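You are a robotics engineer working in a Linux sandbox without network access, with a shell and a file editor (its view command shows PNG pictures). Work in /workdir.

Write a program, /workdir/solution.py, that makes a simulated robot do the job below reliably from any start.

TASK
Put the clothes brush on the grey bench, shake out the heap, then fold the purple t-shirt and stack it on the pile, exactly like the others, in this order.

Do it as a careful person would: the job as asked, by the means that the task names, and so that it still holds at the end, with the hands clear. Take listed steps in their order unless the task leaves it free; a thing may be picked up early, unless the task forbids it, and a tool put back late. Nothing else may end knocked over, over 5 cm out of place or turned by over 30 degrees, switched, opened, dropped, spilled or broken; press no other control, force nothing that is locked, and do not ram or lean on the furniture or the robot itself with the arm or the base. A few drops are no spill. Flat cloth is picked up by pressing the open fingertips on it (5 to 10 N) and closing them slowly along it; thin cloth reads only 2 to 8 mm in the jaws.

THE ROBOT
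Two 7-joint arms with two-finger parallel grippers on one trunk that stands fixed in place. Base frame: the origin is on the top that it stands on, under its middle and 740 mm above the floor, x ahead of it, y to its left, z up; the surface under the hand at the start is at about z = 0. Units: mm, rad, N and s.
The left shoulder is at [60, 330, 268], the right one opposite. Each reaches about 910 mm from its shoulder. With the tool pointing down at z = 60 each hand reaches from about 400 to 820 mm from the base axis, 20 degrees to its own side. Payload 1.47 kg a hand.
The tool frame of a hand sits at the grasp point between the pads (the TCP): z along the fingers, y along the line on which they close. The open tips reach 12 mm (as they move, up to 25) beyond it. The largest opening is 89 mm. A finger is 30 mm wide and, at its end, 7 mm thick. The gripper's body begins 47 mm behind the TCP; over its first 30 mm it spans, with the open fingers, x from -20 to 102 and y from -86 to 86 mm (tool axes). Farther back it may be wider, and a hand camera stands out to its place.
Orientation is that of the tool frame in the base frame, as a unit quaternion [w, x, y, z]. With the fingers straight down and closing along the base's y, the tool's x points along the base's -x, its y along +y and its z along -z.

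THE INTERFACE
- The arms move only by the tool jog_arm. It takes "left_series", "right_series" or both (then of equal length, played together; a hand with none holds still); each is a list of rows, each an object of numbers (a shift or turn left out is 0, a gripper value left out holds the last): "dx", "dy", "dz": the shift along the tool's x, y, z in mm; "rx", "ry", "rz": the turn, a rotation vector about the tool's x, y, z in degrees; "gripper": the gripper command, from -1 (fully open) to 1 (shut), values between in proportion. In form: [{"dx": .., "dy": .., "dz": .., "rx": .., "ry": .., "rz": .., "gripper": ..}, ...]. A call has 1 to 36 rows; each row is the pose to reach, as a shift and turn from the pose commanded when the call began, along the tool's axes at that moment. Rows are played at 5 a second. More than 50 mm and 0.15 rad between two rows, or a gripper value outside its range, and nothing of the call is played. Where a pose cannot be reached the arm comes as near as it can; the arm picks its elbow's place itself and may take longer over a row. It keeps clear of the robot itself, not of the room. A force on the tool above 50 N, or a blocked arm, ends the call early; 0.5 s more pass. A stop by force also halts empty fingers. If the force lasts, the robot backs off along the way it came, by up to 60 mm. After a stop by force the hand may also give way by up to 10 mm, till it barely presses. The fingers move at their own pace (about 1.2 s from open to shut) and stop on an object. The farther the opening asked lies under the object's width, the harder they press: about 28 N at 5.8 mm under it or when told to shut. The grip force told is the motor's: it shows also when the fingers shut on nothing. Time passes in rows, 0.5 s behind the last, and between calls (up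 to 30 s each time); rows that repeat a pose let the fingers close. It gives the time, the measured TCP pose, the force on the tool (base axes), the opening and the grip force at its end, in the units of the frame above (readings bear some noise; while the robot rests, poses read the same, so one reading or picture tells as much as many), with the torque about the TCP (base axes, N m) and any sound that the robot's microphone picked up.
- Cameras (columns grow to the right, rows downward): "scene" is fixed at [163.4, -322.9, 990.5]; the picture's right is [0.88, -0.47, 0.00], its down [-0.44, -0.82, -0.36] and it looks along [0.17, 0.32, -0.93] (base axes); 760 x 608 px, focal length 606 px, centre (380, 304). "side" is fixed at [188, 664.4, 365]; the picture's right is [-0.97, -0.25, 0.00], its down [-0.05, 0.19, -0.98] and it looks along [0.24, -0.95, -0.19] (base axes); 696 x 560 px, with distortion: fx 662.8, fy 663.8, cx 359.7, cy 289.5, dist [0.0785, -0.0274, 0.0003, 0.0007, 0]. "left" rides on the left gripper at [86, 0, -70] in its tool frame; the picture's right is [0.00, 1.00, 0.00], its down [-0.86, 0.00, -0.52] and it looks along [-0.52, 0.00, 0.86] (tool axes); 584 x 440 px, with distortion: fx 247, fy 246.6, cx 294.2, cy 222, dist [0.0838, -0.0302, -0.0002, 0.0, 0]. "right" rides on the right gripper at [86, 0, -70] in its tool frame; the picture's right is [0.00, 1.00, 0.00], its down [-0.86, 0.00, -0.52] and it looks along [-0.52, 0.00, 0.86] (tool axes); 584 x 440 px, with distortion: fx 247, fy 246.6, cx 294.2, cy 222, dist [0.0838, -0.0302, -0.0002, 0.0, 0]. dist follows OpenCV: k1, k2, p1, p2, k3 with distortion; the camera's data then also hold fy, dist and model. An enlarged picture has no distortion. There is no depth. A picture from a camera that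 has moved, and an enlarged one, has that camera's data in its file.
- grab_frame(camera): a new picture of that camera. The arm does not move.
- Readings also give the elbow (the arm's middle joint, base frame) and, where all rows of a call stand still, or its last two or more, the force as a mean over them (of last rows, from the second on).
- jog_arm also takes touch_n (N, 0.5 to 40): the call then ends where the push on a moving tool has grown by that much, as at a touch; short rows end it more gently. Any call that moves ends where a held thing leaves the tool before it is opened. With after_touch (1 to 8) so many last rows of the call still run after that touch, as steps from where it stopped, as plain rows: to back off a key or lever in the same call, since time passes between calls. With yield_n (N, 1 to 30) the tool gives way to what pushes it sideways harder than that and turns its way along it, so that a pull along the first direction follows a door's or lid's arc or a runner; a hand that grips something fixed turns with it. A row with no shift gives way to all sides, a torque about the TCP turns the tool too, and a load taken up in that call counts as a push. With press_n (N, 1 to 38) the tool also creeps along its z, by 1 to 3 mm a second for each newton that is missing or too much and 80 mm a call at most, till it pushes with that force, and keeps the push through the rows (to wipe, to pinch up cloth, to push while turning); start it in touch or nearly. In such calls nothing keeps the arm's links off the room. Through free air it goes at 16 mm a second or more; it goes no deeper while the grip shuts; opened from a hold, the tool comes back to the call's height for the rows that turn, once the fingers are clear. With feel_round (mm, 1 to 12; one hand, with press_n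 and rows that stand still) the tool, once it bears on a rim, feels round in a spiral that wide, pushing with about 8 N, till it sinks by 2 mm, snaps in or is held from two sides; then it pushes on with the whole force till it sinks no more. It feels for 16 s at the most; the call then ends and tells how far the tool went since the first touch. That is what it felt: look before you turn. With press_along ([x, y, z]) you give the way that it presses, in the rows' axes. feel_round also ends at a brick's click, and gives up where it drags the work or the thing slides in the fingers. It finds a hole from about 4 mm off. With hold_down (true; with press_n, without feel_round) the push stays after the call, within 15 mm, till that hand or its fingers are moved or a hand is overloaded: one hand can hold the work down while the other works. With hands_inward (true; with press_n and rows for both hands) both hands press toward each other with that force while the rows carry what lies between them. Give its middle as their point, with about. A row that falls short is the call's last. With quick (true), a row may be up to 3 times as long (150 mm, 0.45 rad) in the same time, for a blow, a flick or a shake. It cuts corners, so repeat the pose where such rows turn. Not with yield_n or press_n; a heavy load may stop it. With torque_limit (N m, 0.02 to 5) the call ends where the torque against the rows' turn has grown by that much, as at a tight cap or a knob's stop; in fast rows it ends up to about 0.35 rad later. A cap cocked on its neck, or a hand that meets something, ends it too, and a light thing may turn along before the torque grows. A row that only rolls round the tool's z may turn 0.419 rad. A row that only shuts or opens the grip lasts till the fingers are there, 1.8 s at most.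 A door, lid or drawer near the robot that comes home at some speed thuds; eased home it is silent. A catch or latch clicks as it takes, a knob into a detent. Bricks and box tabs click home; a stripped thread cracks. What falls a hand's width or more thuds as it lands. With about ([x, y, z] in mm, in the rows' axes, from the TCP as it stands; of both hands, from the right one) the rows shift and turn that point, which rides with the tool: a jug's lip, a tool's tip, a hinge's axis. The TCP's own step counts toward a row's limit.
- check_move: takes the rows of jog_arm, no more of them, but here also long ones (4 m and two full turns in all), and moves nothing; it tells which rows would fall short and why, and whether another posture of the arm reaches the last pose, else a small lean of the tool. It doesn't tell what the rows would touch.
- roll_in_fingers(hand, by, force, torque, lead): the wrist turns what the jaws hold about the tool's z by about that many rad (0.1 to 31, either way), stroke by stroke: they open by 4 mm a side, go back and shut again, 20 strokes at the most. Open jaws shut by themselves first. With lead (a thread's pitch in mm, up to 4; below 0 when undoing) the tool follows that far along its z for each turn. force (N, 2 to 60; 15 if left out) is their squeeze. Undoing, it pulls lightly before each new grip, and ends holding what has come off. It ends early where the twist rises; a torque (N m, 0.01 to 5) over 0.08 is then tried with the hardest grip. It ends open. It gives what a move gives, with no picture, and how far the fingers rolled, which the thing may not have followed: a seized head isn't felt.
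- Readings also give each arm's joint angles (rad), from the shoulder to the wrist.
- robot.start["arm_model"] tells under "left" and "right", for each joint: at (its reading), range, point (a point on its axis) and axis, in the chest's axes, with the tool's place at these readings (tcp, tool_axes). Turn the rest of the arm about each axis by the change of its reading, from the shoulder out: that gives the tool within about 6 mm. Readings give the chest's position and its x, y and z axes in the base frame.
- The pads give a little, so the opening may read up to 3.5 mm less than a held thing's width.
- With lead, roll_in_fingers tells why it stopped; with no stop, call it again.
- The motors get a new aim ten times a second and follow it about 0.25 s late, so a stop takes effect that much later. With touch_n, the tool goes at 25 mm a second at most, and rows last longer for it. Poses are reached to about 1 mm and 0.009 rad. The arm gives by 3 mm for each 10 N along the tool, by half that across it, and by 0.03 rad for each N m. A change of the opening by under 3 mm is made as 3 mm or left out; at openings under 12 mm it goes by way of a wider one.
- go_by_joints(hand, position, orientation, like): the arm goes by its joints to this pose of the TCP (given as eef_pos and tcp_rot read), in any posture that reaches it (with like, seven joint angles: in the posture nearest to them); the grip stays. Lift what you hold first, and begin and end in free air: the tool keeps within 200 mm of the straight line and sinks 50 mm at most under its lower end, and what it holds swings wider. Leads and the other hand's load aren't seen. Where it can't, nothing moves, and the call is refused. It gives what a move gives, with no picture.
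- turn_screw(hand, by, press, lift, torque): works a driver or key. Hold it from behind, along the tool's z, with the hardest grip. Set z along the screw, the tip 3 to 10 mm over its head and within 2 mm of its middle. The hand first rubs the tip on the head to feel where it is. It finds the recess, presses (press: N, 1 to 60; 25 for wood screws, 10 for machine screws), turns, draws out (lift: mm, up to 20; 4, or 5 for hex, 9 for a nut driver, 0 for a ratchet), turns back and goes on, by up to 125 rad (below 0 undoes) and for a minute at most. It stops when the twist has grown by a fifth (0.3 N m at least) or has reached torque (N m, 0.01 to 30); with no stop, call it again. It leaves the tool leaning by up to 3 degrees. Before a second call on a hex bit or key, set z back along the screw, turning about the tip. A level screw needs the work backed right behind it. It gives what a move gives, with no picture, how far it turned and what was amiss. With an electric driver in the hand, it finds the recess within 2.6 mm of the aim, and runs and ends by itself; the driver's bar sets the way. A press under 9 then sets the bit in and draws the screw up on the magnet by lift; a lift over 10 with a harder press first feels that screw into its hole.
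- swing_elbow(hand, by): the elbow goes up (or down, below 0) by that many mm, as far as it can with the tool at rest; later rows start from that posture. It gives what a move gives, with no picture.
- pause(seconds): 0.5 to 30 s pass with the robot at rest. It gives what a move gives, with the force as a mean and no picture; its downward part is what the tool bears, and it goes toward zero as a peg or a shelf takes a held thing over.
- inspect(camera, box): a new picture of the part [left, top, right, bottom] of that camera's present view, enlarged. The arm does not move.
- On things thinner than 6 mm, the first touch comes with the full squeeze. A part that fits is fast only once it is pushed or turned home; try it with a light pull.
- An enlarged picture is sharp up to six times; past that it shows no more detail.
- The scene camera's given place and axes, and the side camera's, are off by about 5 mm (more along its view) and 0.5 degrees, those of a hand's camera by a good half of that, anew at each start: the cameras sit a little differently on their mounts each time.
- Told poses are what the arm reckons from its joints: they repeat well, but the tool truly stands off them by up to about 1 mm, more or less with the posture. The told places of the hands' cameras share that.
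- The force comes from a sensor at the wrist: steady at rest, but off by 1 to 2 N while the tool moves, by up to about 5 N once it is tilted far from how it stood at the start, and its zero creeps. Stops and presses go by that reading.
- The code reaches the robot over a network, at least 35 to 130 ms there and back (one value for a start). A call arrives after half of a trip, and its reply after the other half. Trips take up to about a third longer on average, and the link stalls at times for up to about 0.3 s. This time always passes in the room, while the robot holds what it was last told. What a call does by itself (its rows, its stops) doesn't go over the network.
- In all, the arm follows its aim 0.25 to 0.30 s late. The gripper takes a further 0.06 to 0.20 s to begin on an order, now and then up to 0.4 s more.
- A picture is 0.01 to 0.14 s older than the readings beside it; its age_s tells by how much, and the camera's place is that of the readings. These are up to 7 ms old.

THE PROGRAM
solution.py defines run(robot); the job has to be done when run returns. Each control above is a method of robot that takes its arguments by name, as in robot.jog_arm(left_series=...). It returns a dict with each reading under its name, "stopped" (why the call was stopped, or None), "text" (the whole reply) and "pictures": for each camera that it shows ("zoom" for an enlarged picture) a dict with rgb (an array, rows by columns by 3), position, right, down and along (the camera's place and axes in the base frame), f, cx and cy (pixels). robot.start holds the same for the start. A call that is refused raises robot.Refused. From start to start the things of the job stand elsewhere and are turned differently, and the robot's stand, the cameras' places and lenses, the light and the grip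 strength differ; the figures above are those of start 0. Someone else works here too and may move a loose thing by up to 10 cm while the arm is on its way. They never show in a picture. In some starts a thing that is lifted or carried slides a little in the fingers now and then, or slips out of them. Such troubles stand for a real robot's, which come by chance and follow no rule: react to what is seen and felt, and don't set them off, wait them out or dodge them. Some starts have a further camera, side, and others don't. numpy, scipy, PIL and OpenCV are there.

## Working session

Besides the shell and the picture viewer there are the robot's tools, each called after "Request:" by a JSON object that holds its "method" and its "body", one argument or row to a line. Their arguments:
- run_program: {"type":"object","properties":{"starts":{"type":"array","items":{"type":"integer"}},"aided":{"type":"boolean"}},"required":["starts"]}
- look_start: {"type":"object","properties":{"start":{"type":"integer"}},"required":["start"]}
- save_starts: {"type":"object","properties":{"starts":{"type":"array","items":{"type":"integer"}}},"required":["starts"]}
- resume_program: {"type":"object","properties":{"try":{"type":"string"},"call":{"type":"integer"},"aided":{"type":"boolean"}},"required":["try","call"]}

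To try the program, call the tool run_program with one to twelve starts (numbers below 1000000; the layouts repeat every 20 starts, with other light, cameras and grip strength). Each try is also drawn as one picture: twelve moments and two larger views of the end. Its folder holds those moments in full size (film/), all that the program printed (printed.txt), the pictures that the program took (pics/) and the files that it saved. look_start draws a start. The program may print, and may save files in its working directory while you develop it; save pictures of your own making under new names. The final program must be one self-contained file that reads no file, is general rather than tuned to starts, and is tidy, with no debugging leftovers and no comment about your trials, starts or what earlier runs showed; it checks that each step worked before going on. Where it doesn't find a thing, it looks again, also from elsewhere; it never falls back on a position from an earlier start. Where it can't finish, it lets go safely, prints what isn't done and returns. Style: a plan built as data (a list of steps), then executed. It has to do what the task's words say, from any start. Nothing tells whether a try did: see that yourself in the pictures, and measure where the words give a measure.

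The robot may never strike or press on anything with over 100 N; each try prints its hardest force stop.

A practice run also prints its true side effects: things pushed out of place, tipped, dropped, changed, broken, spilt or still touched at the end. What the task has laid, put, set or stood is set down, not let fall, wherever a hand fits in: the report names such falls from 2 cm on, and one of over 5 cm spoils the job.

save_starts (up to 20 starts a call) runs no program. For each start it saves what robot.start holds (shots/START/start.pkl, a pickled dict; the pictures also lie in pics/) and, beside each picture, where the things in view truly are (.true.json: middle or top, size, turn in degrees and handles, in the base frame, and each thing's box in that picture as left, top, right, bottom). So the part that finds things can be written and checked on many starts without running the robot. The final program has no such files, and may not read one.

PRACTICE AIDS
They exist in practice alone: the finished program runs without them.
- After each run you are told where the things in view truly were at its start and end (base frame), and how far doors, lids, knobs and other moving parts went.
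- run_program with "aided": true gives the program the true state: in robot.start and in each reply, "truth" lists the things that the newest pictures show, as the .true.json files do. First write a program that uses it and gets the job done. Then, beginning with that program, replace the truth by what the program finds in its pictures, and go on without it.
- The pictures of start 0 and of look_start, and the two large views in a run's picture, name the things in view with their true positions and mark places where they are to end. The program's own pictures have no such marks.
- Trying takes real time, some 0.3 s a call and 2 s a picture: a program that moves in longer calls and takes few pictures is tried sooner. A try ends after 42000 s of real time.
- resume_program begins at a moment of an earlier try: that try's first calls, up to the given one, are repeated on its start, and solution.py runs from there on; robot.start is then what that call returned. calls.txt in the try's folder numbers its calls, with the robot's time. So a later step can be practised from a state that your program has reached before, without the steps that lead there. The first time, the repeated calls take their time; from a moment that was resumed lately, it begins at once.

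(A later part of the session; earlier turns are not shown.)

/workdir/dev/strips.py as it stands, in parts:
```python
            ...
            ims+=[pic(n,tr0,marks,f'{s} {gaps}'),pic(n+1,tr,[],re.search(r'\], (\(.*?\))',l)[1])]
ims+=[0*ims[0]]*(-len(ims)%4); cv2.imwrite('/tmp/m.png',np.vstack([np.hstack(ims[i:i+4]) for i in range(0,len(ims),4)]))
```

Request:
{"method": "run_program", "body": {
  "starts": [100,104,106,107,108,109,110,111,112,114,118,119],
  "aided": true
}}

```text
start 100: the program ran to its end; ended at 1090 s after 598 calls; force stops 0; side effects: none; picture: runs/031_start100/film.png
truly, at the start (base frame, mm): clothes brush middle [345.0, -422.0, 59.0], turned -9.0 degrees; grey bench top [345.0, -253.0, 0.0], turned -90.0 degrees; purple t-shirt middle [337.0, -20.0, 44.0], its own corners (two of the hem, then the upper outer ends) [[243.0, -28.0, 3.0], [347.0, -2.0, 2.0], [256.0, -145.0, 12.0], [268.0, 39.0, 1.0]], the middle of its top edge [446.0, -52.0, 4.0], 12% lying open; laundry tray middle [478.0, 282.0, 25.0], turned -161.0 degrees
truly, at the end (base frame, mm): clothes brush middle [548.0, -765.0, 15.0], turned 0.0 degrees; grey bench top [345.0, -253.0, 0.0], turned -90.0 degrees; purple t-shirt middle [343.0, -527.0, 56.0], its own corners (two of the hem, then the upper outer ends) [[485.0, -423.0, 54.0], [470.0, -564.0, 51.0], [392.0, -509.0, 49.0], [385.0, -402.0, 50.0]], the middle of its top edge [517.0, -509.0, 46.0], 29% lying open; folded pink t-shirt middle [363.0, -523.0, 34.0], turned -92.0 degrees; folded grey t-shirt middle [380.0, -522.0, 14.0], turned -95.0 degrees; shirt board middle [369.0, -519.0, 3.0], turned -93.0 degrees; orange cloth middle [357.0, -827.0, 20.0], its own corners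 [[300.0, -777.0, 1.0], [266.0, -842.0, 8.0], [453.0, -858.0, 1.0], [405.0, -735.0, 1.0]], 23% lying open
done: look over the bench
could not put the brush on the bench: the fingers did not close on the thing
done: put the brush on the bench
done: make room
done: shake out the heap
done: spread the shirt
done: fold the first side
done: fold the second side
done: tidy the folded sides
done: take the hem
done: fold the hem over
done: check the folded shirt
done: take the folded shirt
done: stack it on the pile
done: unroll the collar
done: smooth the shoulders
could not check the pile: the folded shirt measures 360 by 310 mm
done: shake out the heap
done: spread the shirt
done: fold the first side
done: fold the second side
done: tidy the folded sides
done: take the hem
done: fold the hem over
done: check the folded shirt
done: take the folded shirt
done: stack it on the pile
done: unroll the collar
done: smooth the shoulders
done: check the pile
done: put the tray back
done: clear the hands

start 104: the program ran to its end; ended at 456 s after 260 calls; force stops 0; side effects: tee on the floor; picture: runs/031_start104/film.png
truly, at the start (base frame, mm): clothes brush middle [336.0, 6.0, 59.0], turned 4.0 degrees; grey bench top [295.0, 147.0, 0.0], turned -90.0 degrees; purple t-shirt middle [287.0, 356.0, 54.0], its own corners (two of the hem, then the upper outer ends) [[205.0, 394.0, 2.0], [230.0, 377.0, 2.0], [199.0, 307.0, 26.0], [211.0, 314.0, 1.0]], the middle of its top edge [317.0, 346.0, 87.0], 10% lying open; folded pink t-shirt middle [376.0, -88.0, 34.0], turned -79.0 degrees; folded grey t-shirt middle [389.0, -74.0, 14.0], turned -81.0 degrees; shirt board middle [382.0, -83.0, 3.0], turned -80.0 degrees; laundry tray middle [181.0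, 650.0, 25.0], turned -156.0 degrees
truly, at the end (base frame, mm): clothes brush middle [485.0, -316.0, 15.0], turned 0.0 degrees; grey bench top [295.0, 147.0, 0.0], turned -90.0 degrees; purple t-shirt middle [294.0, 870.0, -692.0], its own corners (two of the hem, then the upper outer ends) [[413.0, 859.0, -734.0], [199.0, 828.0, -692.0], [304.0, 843.0, -739.0], [436.0, 832.0, -684.0]], the middle of its top edge [380.0, 918.0, -725.0], 13% lying open; orange cloth middle [307.0, -427.0, 20.0], its own corners [[250.0, -377.0, 1.0], [216.0, -442.0, 8.0], [403.0, -458.0, 1.0], [355.0, -335.0, 1.0]], 23% lying open; laundry tray middle [183.0, 650.0, 25.0], turned -156.0 degrees; folded pink t-shirt middle [377.0, -88.0, 34.0], turned -79.0 degrees
done: look over the bench
done: put the brush on the bench
done: make room
done: shake out the heap
could not spread the shirt: no corners of the shirt can be made out that would bring its hem to the right
could not shake out the heap: what was held slipped out of the fingers
could not shake out the heap: the purple t-shirt is not in sight
could not shake out the heap: the purple t-shirt is not in sight
could not shake out the heap: the purple t-shirt is not in sight
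could not shake out the heap: the purple t-shirt is not in sight
could not shake out the heap: the purple t-shirt is not in sight
not done: shake out the heap, spread the shirt, fold the first side, fold the second side, tidy the folded sides, take the hem, fold the hem over, check the folded shirt, take the folded shirt, stack it on the pile, unroll the collar, smooth the shoulders, check the pile
done: put the tray back
done: clear the hands

start 106: the program ran to its end; ended at 1328 s after 735 calls; force stops 0; side effects: tee is still touched; picture: runs/031_start106/film.png
truly, at the start (base frame, mm): clothes brush middle [322.0, -316.0, 59.0], turned 8.0 degrees; grey bench top [295.0, -153.0, 0.0], turned -90.0 degrees; purple t-shirt middle [303.0, 34.0, 44.0], its own corners (two of the hem, then the upper outer ends) [[397.0, 42.0, 3.0], [293.0, 16.0, 2.0], [384.0, 159.0, 12.0], [372.0, -25.0, 1.0]], the middle of its top edge [194.0, 66.0, 4.0], 12% lying open; folded pink t-shirt middle [368.0, -406.0, 34.0], turned -75.0 degrees; folded grey t-shirt middle [380.0, -396.0, 14.0], turned -78.0 degrees; shirt board middle [373.0, -401.0, 3.0], turned -76.0 degrees; laundry tray middle [443.0, 338.0, 25.0], turned 171.0 degrees
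truly, at the end (base frame, mm): clothes brush middle [531.0, -620.0, 15.0], turned 0.0 degrees; grey bench top [295.0, -153.0, 0.0], turned -90.0 degrees; purple t-shirt middle [500.0, 180.0, 7.0], its own corners (two of the hem, then the upper outer ends) [[630.0, -194.0, 10.0], [374.0, 100.0, 11.0], [643.0, 498.0, 15.0], [239.0, 64.0, 1.0]], the middle of its top edge [324.0, 372.0, 2.0], 59% lying open; shirt board middle [374.0, -401.0, 3.0], turned -76.0 degrees; folded grey t-shirt middle [380.0, -396.0, 14.0], turned -78.0 degrees; folded pink t-shirt middle [368.0, -406.0, 34.0], turned -75.0 degrees
done: look over the bench
done: put the brush on the bench
done: make room
done: shake out the heap
could not spread the shirt: no corners of the shirt can be made out that would bring its hem to the right
done: shake out the heap
could not spread the shirt: no corners of the shirt can be made out that would bring its hem to the right
done: shake out the heap
done: spread the shirt
done: fold the first side
done: fold the second side
done: tidy the folded sides
done: take the hem
done: fold the hem over
done: check the folded shirt
done: take the folded shirt
done: stack it on the pile
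done: unroll the collar
could not smooth the shoulders: the shoulders do not come to lie even
done: unroll the collar
could not smooth the shoulders: the shoulders do not come to lie even
done: shake out the heap
could not spread the shirt: no corners of the shirt can be made out that would bring its hem to the right
done: shake out the heap
could not spread the shirt: no corners of the shirt can be made out that would bring its hem to the right
done: shake out the heap
could not spread the shirt: no corners of the shirt can be made out that would bring its hem to the right
done: shake out the heap
limit

start 107: the program ran to its end; ended at 589 s after 329 calls; force stops 0; side effects: none; picture: runs/031_start107/film.png
truly, at the start (base frame, mm): clothes brush middle [337.0, -364.0, 59.0], turned -15.0 degrees; grey bench top [245.0, -203.0, 0.0], turned -90.0 degrees; purple t-shirt middle [252.0, 9.0, 54.0], its own corners (two of the hem, then the upper outer ends) [[335.0, -30.0, 2.0], [310.0, -12.0, 2.0], [340.0, 57.0, 26.0], [329.0, 50.0, 1.0]], the middle of its top edge [223.0, 18.0, 87.0], 10% lying open; laundry tray middle [372.0, 302.0, 25.0], turned 164.0 degrees; light switch rocker middle [634.0, 380.0, 453.0], turned to -7.0 degrees (shut -7.0, open 7.0); folded pink t-shirt middle [345.0, -465.0, 34.0], turned -98.0 degrees; folded grey t-shirt middle [361.0, -466.0, 14.0], turned -100.0 degrees
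truly, at the end (base frame, mm): clothes brush middle [485.0, -733.0, 15.0], turned 0.0 degrees; grey bench top [245.0, -203.0, 0.0], turned -90.0 degrees; purple t-shirt middle [321.0, -464.0, 57.0], its own corners (two of the hem, then the upper outer ends) [[477.0, -379.0, 56.0], [431.0, -548.0, 52.0], [341.0, -444.0, 68.0], [375.0, -374.0, 60.0]], the middle of its top edge [499.0, -477.0, 46.0], 28% lying open; folded pink t-shirt middle [345.0, -465.0, 34.0], turned -98.0 degrees; folded grey t-shirt middle [361.0, -466.0, 14.0], turned -100.0 degrees; shirt board middle [352.0, -462.0, 3.0], turned -99.0 degrees; orange cloth middle [257.0, -777.0, 20.0], its own corners [[200.0, -727.0, 1.0], [166.0, -792.0, 8.0], [353.0, -808.0, 1.0], [305.0, -685.0, 1.0]], 23% lying open; light switch rocker middle [634.0, 380.0, 453.0], turned to -7.0 degrees (shut -7.0, open 7.0); laundry tray middle [373.0, 306.0, 25.0], turned 164.0 degrees
truly, parts that move: light switch rocker turns from -7 (shut) to 7 (open) degrees: -7 at the start, -7 to -7 on the way, -7 at the end
done: look over the bench
done: put the brush on the bench
done: make room
done: shake out the heap
done: spread the shirt
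done: fold the first side
done: fold the second side
done: tidy the folded sides
done: take the hem
done: fold the hem over
done: check the folded shirt
done: take the folded shirt
done: stack it on the pile
done: unroll the collar
done: smooth the shoulders
done: check the pile
done: put the tray back
done: clear the hands

start 108: the program ran to its end; ended at 653 s after 367 calls; force stops 0; side effects: none; picture: runs/031_start108/film.png
truly, at the start (base frame, mm): clothes brush middle [381.0, -162.0, 59.0], turned 3.0 degrees; grey bench top [345.0, -3.0, 0.0], turned -90.0 degrees; purple t-shirt middle [337.0, 230.0, 44.0], its own corners (two of the hem, then the upper outer ends) [[243.0, 222.0, 3.0], [347.0, 248.0, 2.0], [256.0, 105.0, 12.0], [268.0, 289.0, 1.0]], the middle of its top edge [446.0, 198.0, 4.0], 12% lying open; folded pink t-shirt middle [420.0, -256.0, 34.0], turned -80.0 degrees; folded grey t-shirt middle [433.0, -241.0, 14.0], turned -83.0 degrees; shirt board middle [425.0, -252.0, 3.0], turned -81.0 degrees
truly, at the end (base frame, mm): clothes brush middle [576.0, -475.0, 15.0], turned 0.0 degrees; grey bench top [345.0, -3.0, 0.0], turned -90.0 degrees; purple t-shirt middle [373.0, -249.0, 55.0], its own corners (two of the hem, then the upper outer ends) [[489.0, -179.0, 52.0], [520.0, -307.0, 49.0], [389.0, -190.0, 70.0], [421.0, -191.0, 63.0]], the middle of its top edge [549.0, -217.0, 46.0], 29% lying open; orange cloth middle [356.0, -577.0, 20.0], its own corners [[300.0, -527.0, 1.0], [265.0, -592.0, 8.0], [453.0, -609.0, 1.0], [404.0, -485.0, 1.0]], 23% lying open; laundry tray middle [257.0, 561.0, 25.0], turned 176.0 degrees; folded pink t-shirt middle [420.0, -256.0, 34.0], turned -80.0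 degrees; folded grey t-shirt middle [433.0, -241.0, 14.0], turned -83.0 degrees
done: look over the bench
could not put the brush on the bench: the fingers did not close on the thing
done: put the brush on the bench
done: make room
done: shake out the heap
could not spread the shirt: no corners of the shirt can be made out that would bring its hem to the right
done: shake out the heap
done: spread the shirt
done: fold the first side
done: fold the second side
done: tidy the folded sides
done: take the hem
done: fold the hem over
done: check the folded shirt
done: take the folded shirt
done: stack it on the pile
done: unroll the collar
done: smooth the shoulders
done: check the pile
done: put the tray back
done: clear the hands

start 109: the program ran to its end; ended at 1229 s after 679 calls; force stops 0; side effects: tee is still touched; picture: runs/031_start109/film.png
truly, at the start (base frame, mm): clothes brush middle [310.0, 10.0, 59.0], turned -9.0 degrees; grey bench top [295.0, 147.0, 0.0], turned -90.0 degrees; purple t-shirt middle [302.0, 359.0, 54.0], its own corners (two of the hem, then the upper outer ends) [[384.0, 320.0, 2.0], [360.0, 338.0, 2.0], [390.0, 407.0, 26.0], [379.0, 400.0, 1.0]], the middle of its top edge [273.0, 368.0, 88.0], 10% lying open; folded pink t-shirt middle [328.0, -90.0, 34.0], turned -92.0 degrees; folded grey t-shirt middle [345.0, -89.0, 14.0], turned -94.0 degrees; shirt board middle [335.0, -87.0, 3.0], turned -93.0 degrees; laundry tray middle [194.0, 644.0, 25.0], turned -177.0 degrees
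truly, at the end (base frame, mm): clothes brush middle [550.0, -326.0, 15.0], turned 45.0 degrees; grey bench top [295.0, 147.0, 0.0], turned -90.0 degrees; purple t-shirt middle [556.0, 402.0, 12.0], its own corners (two of the hem, then the upper outer ends) [[468.0, 566.0, 2.0], [642.0, 769.0, 2.0], [427.0, 432.0, 1.0], [624.0, 111.0, 6.0]], the middle of its top edge [525.0, 166.0, 10.0], 40% lying open; shirt board middle [335.0, -87.0, 3.0], turned -93.0 degrees; folded grey t-shirt middle [345.0, -89.0, 14.0], turned -94.0 degrees; folded pink t-shirt middle [329.0, -90.0, 34.0], turned -92.0 degrees; laundry tray middle [32.0, 591.0, 25.0], turned -90.0 degrees
done: look over the bench
done: put the brush on the bench
done: make room
done: shake out the heap
done: spread the shirt
done: fold the first side
done: fold the second side
done: tidy the folded sides
done: take the hem
done: fold the hem over
done: check the folded shirt
done: take the folded shirt
done: stack it on the pile
done: unroll the collar
could not smooth the shoulders: the shoulders do not come to lie even
done: unroll the collar
could not smooth the shoulders: the shoulders do not come to lie even
done: shake out the heap
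could not spread the shirt: no corners of the shirt can be made out that would bring its hem to the right
done: shake out the heap
limit

start 110: the program ran to its end; ended at 911 s after 516 calls; force stops 0; side effects: none; picture: runs/031_start110/film.png
truly, at the start (base frame, mm): clothes brush middle [379.0, -331.0, 59.0], turned -20.0 degrees; grey bench top [295.0, -203.0, 0.0], turned -90.0 degrees; purple t-shirt middle [303.0, -16.0, 44.0], its own corners (two of the hem, then the upper outer ends) [[397.0, -8.0, 3.0], [293.0, -34.0, 2.0], [384.0, 109.0, 12.0], [372.0, -75.0, 1.0]], the middle of its top edge [194.0, 16.0, 4.0], 12% lying open; folded pink t-shirt middle [378.0, -433.0, 34.0], turned -103.0 degrees; folded grey t-shirt middle [393.0, -429.0, 14.0], turned -105.0 degrees; shirt board middle [385.0, -431.0, 3.0], turned -104.0 degrees; laundry tray middle [318.0, 335.0, 25.0], turned 175.0 degrees
truly, at the end (base frame, mm): grey bench top [295.0, -203.0, 0.0], turned -90.0 degrees; purple t-shirt middle [360.0, -426.0, 57.0], its own corners (two of the hem, then the upper outer ends) [[505.0, -361.0, 53.0], [475.0, -517.0, 59.0], [401.0, -403.0, 58.0], [441.0, -321.0, 63.0]], the middle of its top edge [518.0, -449.0, 46.0], 29% lying open; folded pink t-shirt middle [378.0, -433.0, 34.0], turned -103.0 degrees; folded grey t-shirt middle [393.0, -429.0, 14.0], turned -105.0 degrees; shirt board middle [386.0, -431.0, 3.0], turned -104.0 degrees; orange cloth middle [307.0, -777.0, 20.0], its own corners [[250.0, -727.0, 1.0], [216.0, -792.0, 8.0], [403.0, -808.0, 1.0], [355.0, -685.0, 1.0]], 23% lying open; laundry tray middle [318.0, 340.0, 25.0], turned 175.0 degrees
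done: look over the bench
done: put the brush on the bench
done: make room
done: shake out the heap
could not spread the shirt: the fingers did not shut on the cloth
done: shake out the heap
done: spread the shirt
done: fold the first side
done: fold the second side
done: tidy the folded sides
done: take the hem
done: fold the hem over
done: check the folded shirt
done: take the folded shirt
done: stack it on the pile
done: unroll the collar
done: smooth the shoulders
done: check the pile
done: put the tray back
done: clear the hands

start 111: the program ran to its end; ended at 1220 s after 592 calls; force stops 0; side effects: none; picture: runs/031_start111/film.png
truly, at the start (base frame, mm): clothes brush middle [292.0, -1.0, 59.0], turned -3.0 degrees; grey bench top [295.0, 147.0, 0.0], turned -90.0 degrees; purple t-shirt middle [303.0, 334.0, 44.0], its own corners (two of the hem, then the upper outer ends) [[397.0, 342.0, 3.0], [293.0, 316.0, 2.0], [384.0, 459.0, 12.0], [371.0, 275.0, 1.0]], the middle of its top edge [194.0, 366.0, 4.0], 12% lying open; folded pink t-shirt middle [320.0, -99.0, 34.0], turned -86.0 degrees; folded grey t-shirt middle [335.0, -90.0, 14.0], turned -89.0 degrees; shirt board middle [326.0, -95.0, 3.0], turned -87.0 degrees; laundry tray middle [203.0, 674.0, 25.0], turned -171.0 degrees
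truly, at the end (base frame, mm): clothes brush middle [503.0, -329.0, 15.0], turned 0.0 degrees; grey bench top [295.0, 147.0, 0.0], turned -90.0 degrees; purple t-shirt middle [381.0, 477.0, 9.0], its own corners (two of the hem, then the upper outer ends) [[339.0, 139.0, 5.0], [449.0, 157.0, 2.0], [561.0, 618.0, 1.0], [440.0, 639.0, 9.0]], the middle of its top edge [285.0, 761.0, 2.0], 62% lying open; folded pink t-shirt middle [320.0, -99.0, 34.0], turned -86.0 degrees; folded grey t-shirt middle [335.0, -90.0, 14.0], turned -89.0 degrees; shirt board middle [326.0, -95.0, 3.0], turned -87.0 degrees; laundry tray middle [33.0, 587.0, 25.0], turned -90.0 degrees
done: look over the bench
done: put the brush on the bench
done: make room
done: shake out the heap
done: spread the shirt
could not fold the first side: the shirt does not lie spread
could not spread the shirt: no corners of the shirt can be made out that would bring its hem to the right
done: shake out the heap
could not spread the shirt: no corners of the shirt can be made out that would bring its hem to the right
done: shake out the heap
could not spread the shirt: the shirt does not come to lie flat
done: shake out the heap
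limit

start 112: the program ran to its end; ended at 1311 s after 677 calls; force stops 0; side effects: tee is still touched; picture: runs/031_start112/film.png
truly, at the start (base frame, mm): clothes brush middle [302.0, -482.0, 59.0], turned -1.0 degrees; grey bench top [295.0, -303.0, 0.0], turned -90.0 degrees; purple t-shirt middle [287.0, -70.0, 44.0], its own corners (two of the hem, then the upper outer ends) [[193.0, -78.0, 3.0], [297.0, -52.0, 2.0], [206.0, -195.0, 12.0], [218.0, -11.0, 1.0]], the middle of its top edge [396.0, -102.0, 4.0], 12% lying open; orange cloth middle [306.0, -877.0, 20.0], its own corners [[250.0, -827.0, 1.0], [215.0, -892.0, 8.0], [403.0, -909.0, 1.0], [354.0, -785.0, 1.0]], 23% lying open; folded pink t-shirt middle [334.0, -578.0, 34.0], turned -84.0 degrees; folded grey t-shirt middle [349.0, -566.0, 14.0], turned -86.0 degrees; laundry tray middle [325.0, 215.0, 25.0], turned 166.0 degrees; shirt board middle [340.0, -574.0, 3.0], turned -85.0 degrees
truly, at the end (base frame, mm): clothes brush middle [488.0, -815.0, 15.0], turned 0.0 degrees; grey bench top [295.0, -303.0, 0.0], turned -90.0 degrees; purple t-shirt middle [310.0, 75.0, 154.0], its own corners (two of the hem, then the upper outer ends) [[267.0, 105.0, 364.0], [266.0, 77.0, 214.0], [268.0, 86.0, 1.0], [377.0, 36.0, 30.0]], the middle of its top edge [315.0, 50.0, 27.0], 9% lying open; folded pink t-shirt middle [335.0, -578.0, 34.0], turned -84.0 degrees; folded grey t-shirt middle [349.0, -566.0, 14.0], turned -86.0 degrees; shirt board middle [341.0, -574.0, 3.0], turned -85.0 degrees; orange cloth middle [306.0, -877.0, 20.0], its own corners [[250.0, -827.0, 1.0], [215.0, -892.0, 8.0], [403.0, -909.0, 1.0], [354.0, -785.0, 1.0]], 23% lying open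; laundry tray middle [-8.0, -594.0, 25.0], turned 90.0 degrees
done: look over the bench
could not put the brush on the bench: the fingers did not close on the thing
done: put the brush on the bench
done: make room
done: shake out the heap
done: spread the shirt
done: fold the first side
done: fold the second side
done: tidy the folded sides
done: take the hem
done: fold the hem over
done: check the folded shirt
done: take the folded shirt
done: stack it on the pile
done: unroll the collar
done: smooth the shoulders
could not check the pile: the shirt does not lie square on the pile
done: shake out the heap
could not spread the shirt: no corners of the shirt can be made out that would bring its hem to the right
done: shake out the heap
done: spread the shirt
could not fold the first side: the shirt does not lie spread
done: spread the shirt
could not fold the first side: the shirt does not lie spread
done: spread the shirt
could not fold the first side: the shirt does not lie spread
done: shake out the heap
could not spread the shirt: no corners of the shirt can be made out that would bring its hem to the right
limit

start 114: the program ran to its end; ended at 1199 s after 597 calls; force stops 0; side effects: tee is still touched; picture: runs/031_start114/film.png
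truly, at the start (base frame, mm): clothes brush middle [345.0, -404.0, 59.0], turned 9.0 degrees; grey bench top [295.0, -253.0, 0.0], turned -90.0 degrees; purple t-shirt middle [303.0, -66.0, 44.0], its own corners (two of the hem, then the upper outer ends) [[397.0, -58.0, 3.0], [293.0, -84.0, 2.0], [384.0, 59.0, 12.0], [372.0, -125.0, 1.0]], the middle of its top edge [194.0, -34.0, 4.0], 12% lying open; folded pink t-shirt middle [393.0, -494.0, 34.0], turned -74.0 degrees; folded grey t-shirt middle [404.0, -484.0, 14.0], turned -77.0 degrees; shirt board middle [398.0, -488.0, 3.0], turned -75.0 degrees; laundry tray middle [364.0, 312.0, 25.0], turned 175.0 degrees
truly, at the end (base frame, mm): clothes brush middle [504.0, -722.0, 15.0], turned 0.0 degrees; grey bench top [295.0, -253.0, 0.0], turned -90.0 degrees; purple t-shirt middle [375.0, 76.0, 12.0], its own corners (two of the hem, then the upper outer ends) [[446.0, 206.0, 27.0], [289.0, 186.0, 10.0], [426.0, 157.0, 4.0], [426.0, 106.0, 12.0]], the middle of its top edge [383.0, 273.0, 2.0], 30% lying open
done: look over the bench
done: put the brush on the bench
done: make room
done: shake out the heap
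done: spread the shirt
could not fold the first side: the first side does not fold
done: spread the shirt
could not fold the first side: the shirt does not lie spread
could not spread the shirt: no corners of the shirt can be made out that would bring its hem to the right
done: shake out the heap
could not spread the shirt: no corners of the shirt can be made out that would bring its hem to the right
done: shake out the heap
done: spread the shirt
done: fold the first side
done: fold the second side
done: tidy the folded sides
done: take the hem
done: fold the hem over
done: check the folded shirt
limit

start 118: the program ran to its end; ended at 536 s after 286 calls; force stops 0; side effects: none; picture: runs/031_start118/film.png
truly, at the start (base frame, mm): clothes brush middle [363.0, -344.0, 59.0], turned -10.0 degrees; grey bench top [295.0, -203.0, 0.0], turned -90.0 degrees; purple t-shirt middle [302.0, 9.0, 54.0], its own corners (two of the hem, then the upper outer ends) [[385.0, -30.0, 2.0], [360.0, -12.0, 2.0], [390.0, 57.0, 26.0], [379.0, 50.0, 1.0]], the middle of its top edge [273.0, 18.0, 87.0], 10% lying open; folded pink t-shirt middle [380.0, -445.0, 34.0], turned -92.0 degrees; folded grey t-shirt middle [397.0, -445.0, 14.0], turned -95.0 degrees; laundry tray middle [437.0, 322.0, 25.0], turned -172.0 degrees; shirt board middle [387.0, -441.0, 3.0], turned -94.0 degrees
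truly, at the end (base frame, mm): clothes brush middle [545.0, -705.0, 15.0], turned 0.0 degrees; grey bench top [295.0, -203.0, 0.0], turned -90.0 degrees; purple t-shirt middle [363.0, -446.0, 57.0], its own corners (two of the hem, then the upper outer ends) [[493.0, -388.0, 54.0], [481.0, -526.0, 65.0], [402.0, -416.0, 50.0], [422.0, -339.0, 67.0]], the middle of its top edge [539.0, -461.0, 46.0], 29% lying open; folded pink t-shirt middle [380.0, -445.0, 34.0], turned -92.0 degrees; folded grey t-shirt middle [397.0, -445.0, 14.0], turned -95.0 degrees; shirt board middle [387.0, -441.0, 3.0], turned -94.0 degrees; orange cloth middle [307.0, -777.0, 20.0], its own corners [[250.0, -727.0, 1.0], [216.0, -792.0, 8.0], [403.0, -808.0, 1.0], [355.0, -685.0, 1.0]], 23% lying open; laundry tray middle [433.0, 323.0, 25.0], turned -172.0 degrees
done: look over the bench
done: put the brush on the bench
done: make room
done: shake out the heap
done: spread the shirt
done: fold the first side
done: fold the second side
done: tidy the folded sides
done: take the hem
done: fold the hem over
done: check the folded shirt
done: take the folded shirt
done: stack it on the pile
done: unroll the collar
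done: smooth the shoulders
done: check the pile
done: put the tray back
done: clear the hands

start 119: the program ran to its end; ended at 821 s after 414 calls; force stops 0; side effects: none; picture: runs/031_start119/film.png
truly, at the start (base frame, mm): clothes brush middle [350.0, -455.0, 59.0], turned -19.0 degrees; grey bench top [345.0, -303.0, 0.0], turned -90.0 degrees; purple t-shirt middle [338.0, -94.0, 54.0], its own corners (two of the hem, then the upper outer ends) [[256.0, -56.0, 2.0], [280.0, -73.0, 2.0], [250.0, -143.0, 26.0], [261.0, -136.0, 1.0]], the middle of its top edge [367.0, -104.0, 87.0], 10% lying open; folded pink t-shirt middle [351.0, -557.0, 34.0], turned -102.0 degrees; folded grey t-shirt middle [366.0, -553.0, 14.0], turned -105.0 degrees; shirt board middle [358.0, -554.0, 3.0], turned -103.0 degrees; laundry tray middle [423.0, 168.0, 25.0], turned -171.0 degrees
truly, at the end (base frame, mm): clothes brush middle [551.0, -818.0, 15.0], turned 45.0 degrees; grey bench top [345.0, -303.0, 0.0], turned -90.0 degrees; purple t-shirt middle [340.0, -553.0, 58.0], its own corners (two of the hem, then the upper outer ends) [[486.0, -504.0, 57.0], [438.0, -626.0, 50.0], [357.0, -527.0, 68.0], [403.0, -498.0, 67.0]], the middle of its top edge [490.0, -592.0, 46.0], 28% lying open; folded pink t-shirt middle [351.0, -557.0, 34.0], turned -102.0 degrees; folded grey t-shirt middle [366.0, -553.0, 14.0], turned -105.0 degrees; shirt board middle [358.0, -554.0, 3.0], turned -103.0 degrees; orange cloth middle [357.0, -877.0, 20.0], its own corners [[300.0, -827.0, 1.0], [266.0, -892.0, 8.0], [453.0, -908.0, 1.0], [405.0, -785.0, 1.0]], 23% lying open
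done: look over the bench
done: put the brush on the bench
done: make room
done: shake out the heap
could not spread the shirt: no corners of the shirt can be made out that would bring its hem to the right
done: shake out the heap
could not spread the shirt: no corners of the shirt can be made out that would bring its hem to the right
done: shake out the heap
done: spread the shirt
done: fold the first side
done: fold the second side
done: tidy the folded sides
done: take the hem
done: fold the hem over
done: check the folded shirt
done: take the folded shirt
done: stack it on the pile
done: unroll the collar
done: smooth the shoulders
done: check the pile
done: put the tray back
done: clear the hands
```

```bash
cd /workdir; ls runs/031_start*/seq.png; python3 - <<'EOF'
import cv2,glob,numpy as np
rows=[]
for s in (100,107,108,110,118,119,112):
    im=cv2.imread(f'runs/031_start{s}/seq.png'); n=im.shape[1]//400
    for i in range(n):
        t=cv2.resize(im[:,i*400+40:i*400+360],None,fx=.56,fy=.56,interpolation=cv2.INTER_AREA); cv2.putText(t,f'{s}-{i}',(2,12),0,.45,(0,0,255)); rows.append(t)
rows+=[0*rows[0]]*(-len(rows)%10); cv2.imwrite('/tmp/m.png',np.vstack([np.hstack(rows[i:i+10]) for i in range(0,len(rows),10)]))
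EOF
```

```text
runs/031_start100/seq.png
runs/031_start106/seq.png
runs/031_start107/seq.png
runs/031_start108/seq.png
runs/031_start109/seq.png
runs/031_start110/seq.png
runs/031_start112/seq.png
runs/031_start118/seq.png
runs/031_start119/seq.png
```

View /tmp/m.png

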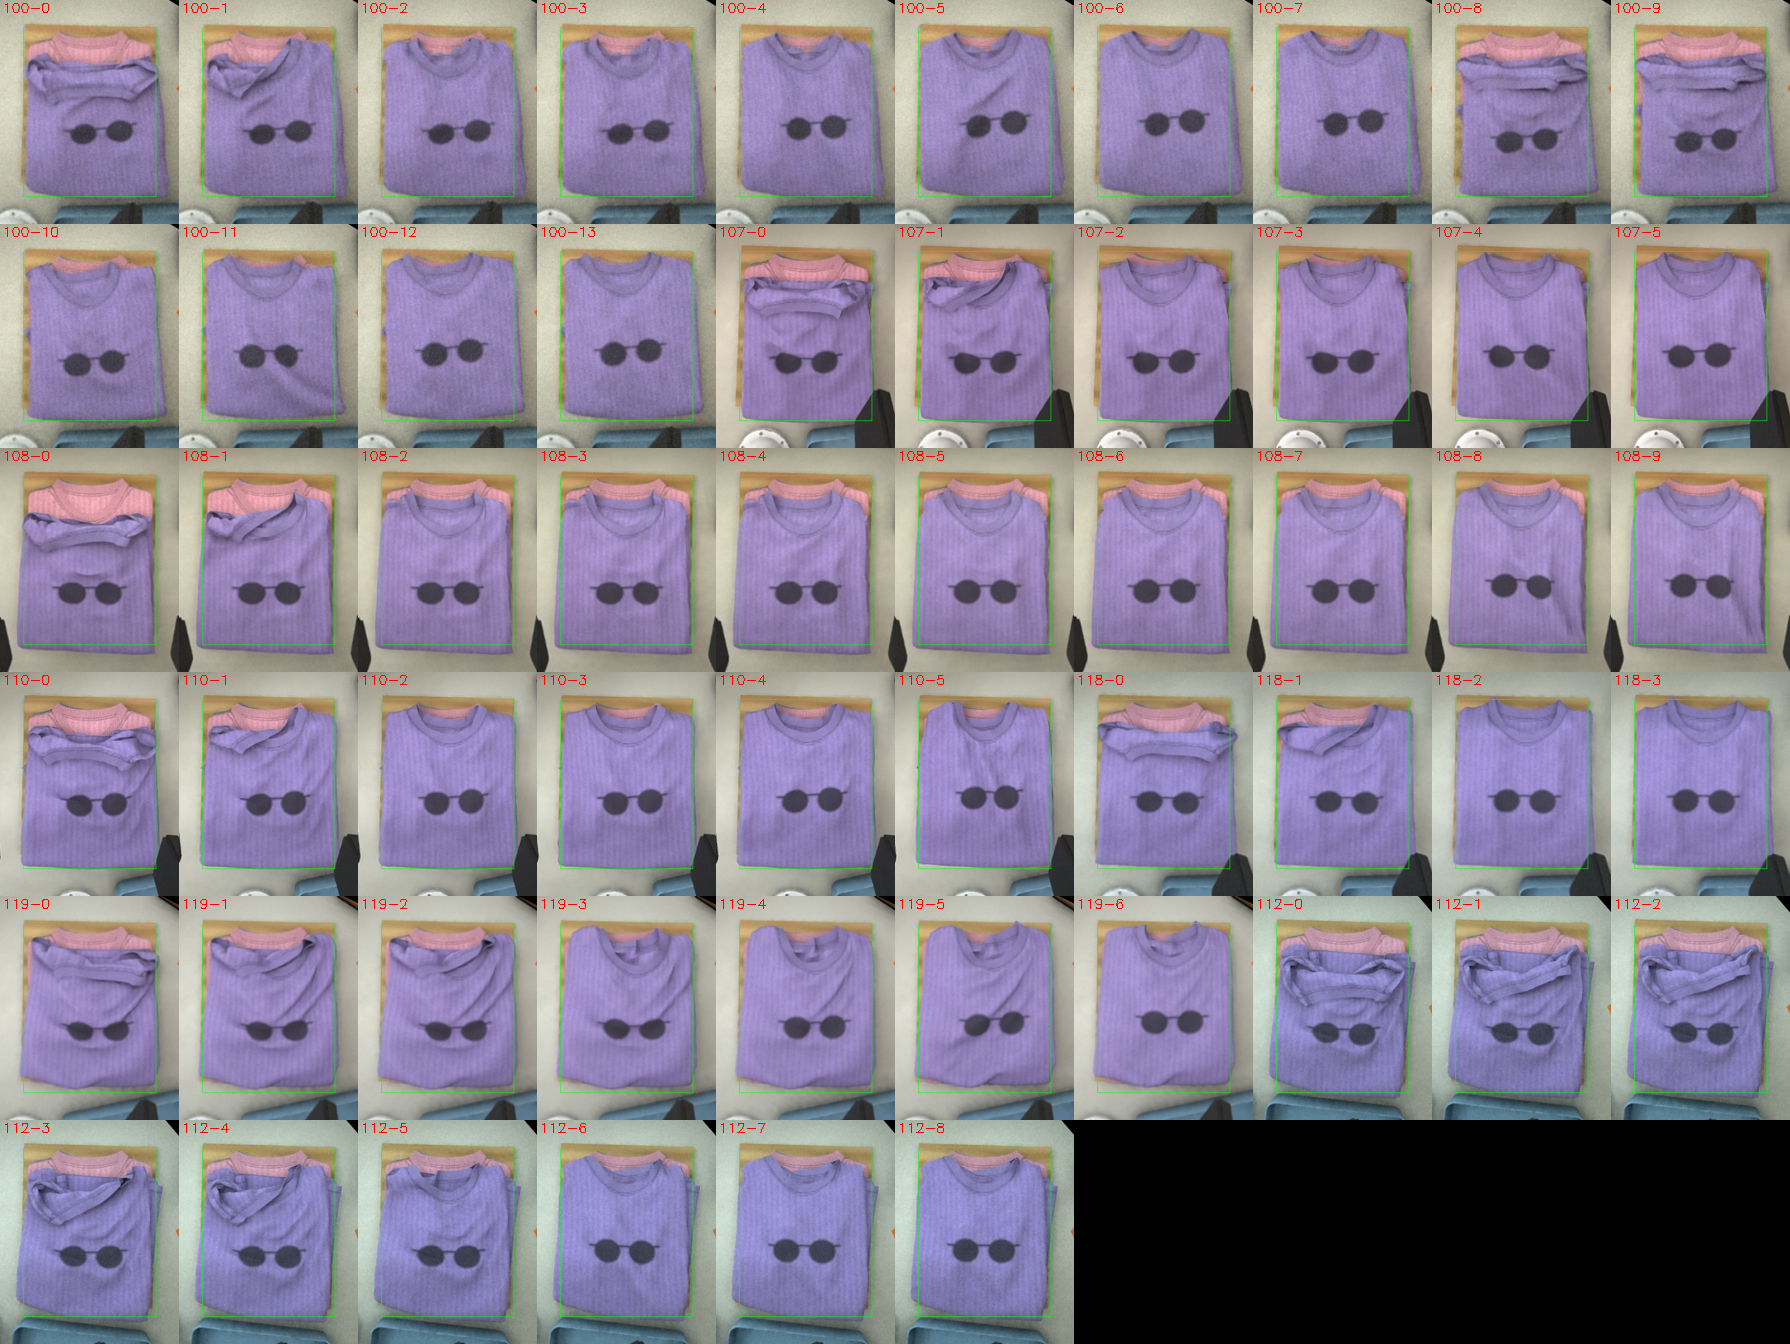

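```bash
cd /workdir; python3 - <<'EOF'
import cv2,glob,numpy as np
rows=[]
for s in (106,109):
    im=cv2.imread(f'runs/031_start{s}/seq.png'); n=im.shape[1]//400
    for i in range(n):
        t=cv2.resize(im[:,i*400+40:i*400+360],None,fx=.56,fy=.56,interpolation=cv2.INTER_AREA); cv2.putText(t,f'{s}-{i}',(2,12),0,.45,(0,0,255)); rows.append(t)
    rows+=[0*rows[0]]*(-len(rows)%10)
cv2.imwrite('/tmp/m.png',np.vstack([np.hstack(rows[i:i+10]) for i in range(0,len(rows),10)]))
EOF
for s in 100 106 107 108 109 110 112 118 119; do echo == $s; awk '/TRUE \{/{t=$0} /TRUE pink/{p=$0} /===== check the pile|!!!!! smooth/{print t; print p} /> check_shape/&&/28, 25/{print}' runs/031_start$s/log.txt | cut -c1-420; done
```

```text
== 100
 557.1 TRUE {centre: [-21.0, -7.0], corners: [[-157.0, 132.0], [-169.0, -161.0], [165.0, -133.0], [145.0, 129.0]], top_z: 87.0, own_corners: [[115.0, 118.0], [88.0, -95.0], [3.0, 25.0], [-2.0, 73.0]], lies_open: 0.3, neck: [144.0, 7.0]}
 557.1 TRUE pink [4.6, -0.8] 0.0
 557.1 > check_shape (Box([353.9, -533.0], (359.9, 309.5), 0.8), (362.0, 284.0), (28, 25), 15) 
1038.8 TRUE {centre: [-16.0, -6.0], corners: [[-164.0, 131.0], [-164.0, -163.0], [164.0, -139.0], [156.0, 130.0]], top_z: 80.0, own_corners: [[122.0, 104.0], [113.0, -37.0], [32.0, 14.0], [21.0, 121.0]], lies_open: 0.3, neck: [157.0, 20.0]}
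1038.8 TRUE pink [4.0, -1.1] 0.5
1038.8 > check_shape (Box([357.4, -532.4], (357.2, 297.2), -0.5), (362.0, 284.0), (28, 25), 15) 
== 106
 782.3 TRUE {centre: [-20.0, -3.0], corners: [[-174.0, 137.0], [-173.0, -152.0], [158.0, -121.0], [149.0, 109.0]], top_z: 81.0, own_corners: [[86.0, 40.0], [122.0, -68.0], [2.0, 47.0], [52.0, 129.0]], lies_open: 0.3, neck: [135.0, -26.0]}
 782.3 TRUE pink [1.5, -1.1] 0.5
 868.4 TRUE {centre: [-18.0, -2.0], corners: [[-172.0, 137.0], [-173.0, -152.0], [158.0, -121.0], [142.0, 116.0]], top_z: 81.0, own_corners: [[87.0, 41.0], [122.0, -68.0], [4.0, 47.0], [54.0, 128.0]], lies_open: 0.3, neck: [135.0, -26.0]}
 868.4 TRUE pink [1.5, -1.1] 0.5
== 107
 537.6 TRUE {centre: [-18.0, -1.0], corners: [[-169.0, -145.0], [162.0, -112.0], [151.0, 137.0], [-166.0, 137.0]], top_z: 81.0, own_corners: [[127.0, 103.0], [102.0, -71.0], [-0.0, 22.0], [25.0, 95.0]], lies_open: 0.3, neck: [161.0, 8.0]}
 537.6 TRUE pink [6.2, 1.4] -1.0
 537.6 > check_shape (Box([335.8, -468.6], (361.3, 291.0), -5.8), (362.0, 284.0), (28, 25), 15) 
== 108
 619.1 TRUE {centre: [-41.0, 14.0], corners: [[-187.0, 159.0], [-195.0, -141.0], [127.0, -116.0], [145.0, 125.0]], top_z: 83.0, own_corners: [[86.0, 62.0], [93.0, -70.0], [-14.0, 69.0], [17.0, 62.0]], lies_open: 0.3, neck: [138.0, 13.0]}
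 619.1 TRUE pink [4.1, -1.5] -0.5
 619.1 > check_shape (Box([394.5, -254.2], (360.9, 296.1), 9.3), (362.0, 284.0), (28, 25), 15) 
== 109
 545.5 TRUE {centre: [-37.0, -1.0], corners: [[-202.0, 132.0], [-187.0, -153.0], [139.0, -138.0], [128.0, 116.0]], top_z: 76.0, own_corners: [[89.0, 88.0], [68.0, -83.0], [5.0, 52.0], [49.0, 130.0]], lies_open: 0.3, neck: [137.0, -9.0]}
 545.5 TRUE pink [6.0, 1.6] 0.0
 643.4 TRUE {centre: [-37.0, -1.0], corners: [[-201.0, 132.0], [-187.0, -153.0], [139.0, -138.0], [128.0, 117.0]], top_z: 76.0, own_corners: [[89.0, 88.0], [68.0, -83.0], [5.0, 52.0], [49.0, 130.0]], lies_open: 0.3, neck: [137.0, -9.0]}
 643.4 TRUE pink [7.0, 1.6] 0.0
== 110
 866.2 TRUE {centre: [-16.0, 1.0], corners: [[-168.0, -158.0], [163.0, -128.0], [157.0, 117.0], [-169.0, 144.0]], top_z: 81.0, own_corners: [[111.0, 97.0], [117.0, -61.0], [19.0, 33.0], [39.0, 122.0]], lies_open: 0.3, neck: [143.0, 14.0]}
 866.2 TRUE pink [3.2, -1.4] 0.0
 866.2 > check_shape (Box([371.9, -431.2], (354.7, 295.9), -13.4), (362.0, 284.0), (28, 25), 15) 
== 112
 578.9 TRUE {centre: [-21.0, 14.0], corners: [[-147.0, 162.0], [-182.0, -118.0], [98.0, -156.0], [142.0, 124.0]], top_z: 85.0, own_corners: [[120.0, 69.0], [91.0, -82.0], [2.0, 60.0], [25.0, 59.0]], lies_open: 0.3, neck: [132.0, 19.0]}
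 578.9 TRUE pink [3.7, 4.9] -0.5
 578.9 > check_shape (Box([318.2, -582.4], (346.6, 297.8), 2.1), (362.0, 284.0), (28, 25), 15) 
== 118
 485.4 TRUE {centre: [-18.0, 2.0], corners: [[-175.0, -152.0], [152.0, -146.0], [147.0, 139.0], [-173.0, 149.0]], top_z: 82.0, own_corners: [[110.0, 64.0], [103.0, -74.0], [20.0, 33.0], [37.0, 111.0]], lies_open: 0.3, neck: [159.0, -7.0]}
 485.4 TRUE pink [-0.9, 3.2] 0.0
 485.4 > check_shape (Box([380.9, -454.2], (358.8, 300.9), -2.2), (362.0, 284.0), (28, 25), 15) 
== 119
 767.0 TRUE {centre: [-8.0, 2.0], corners: [[-159.0, -143.0], [164.0, -131.0], [161.0, 125.0], [-145.0, 142.0]], top_z: 84.0, own_corners: [[124.0, 80.0], [103.0, -49.0], [3.0, 31.0], [42.0, 69.0]], lies_open: 0.3, neck: [146.0, -5.0]}
 767.0 TRUE pink [3.1, 0.5] 0.0
 767.0 > check_shape (Box([352.5, -563.9], (354.2, 302.7), -13.9), (362.0, 284.0), (28, 25), 15) 
```

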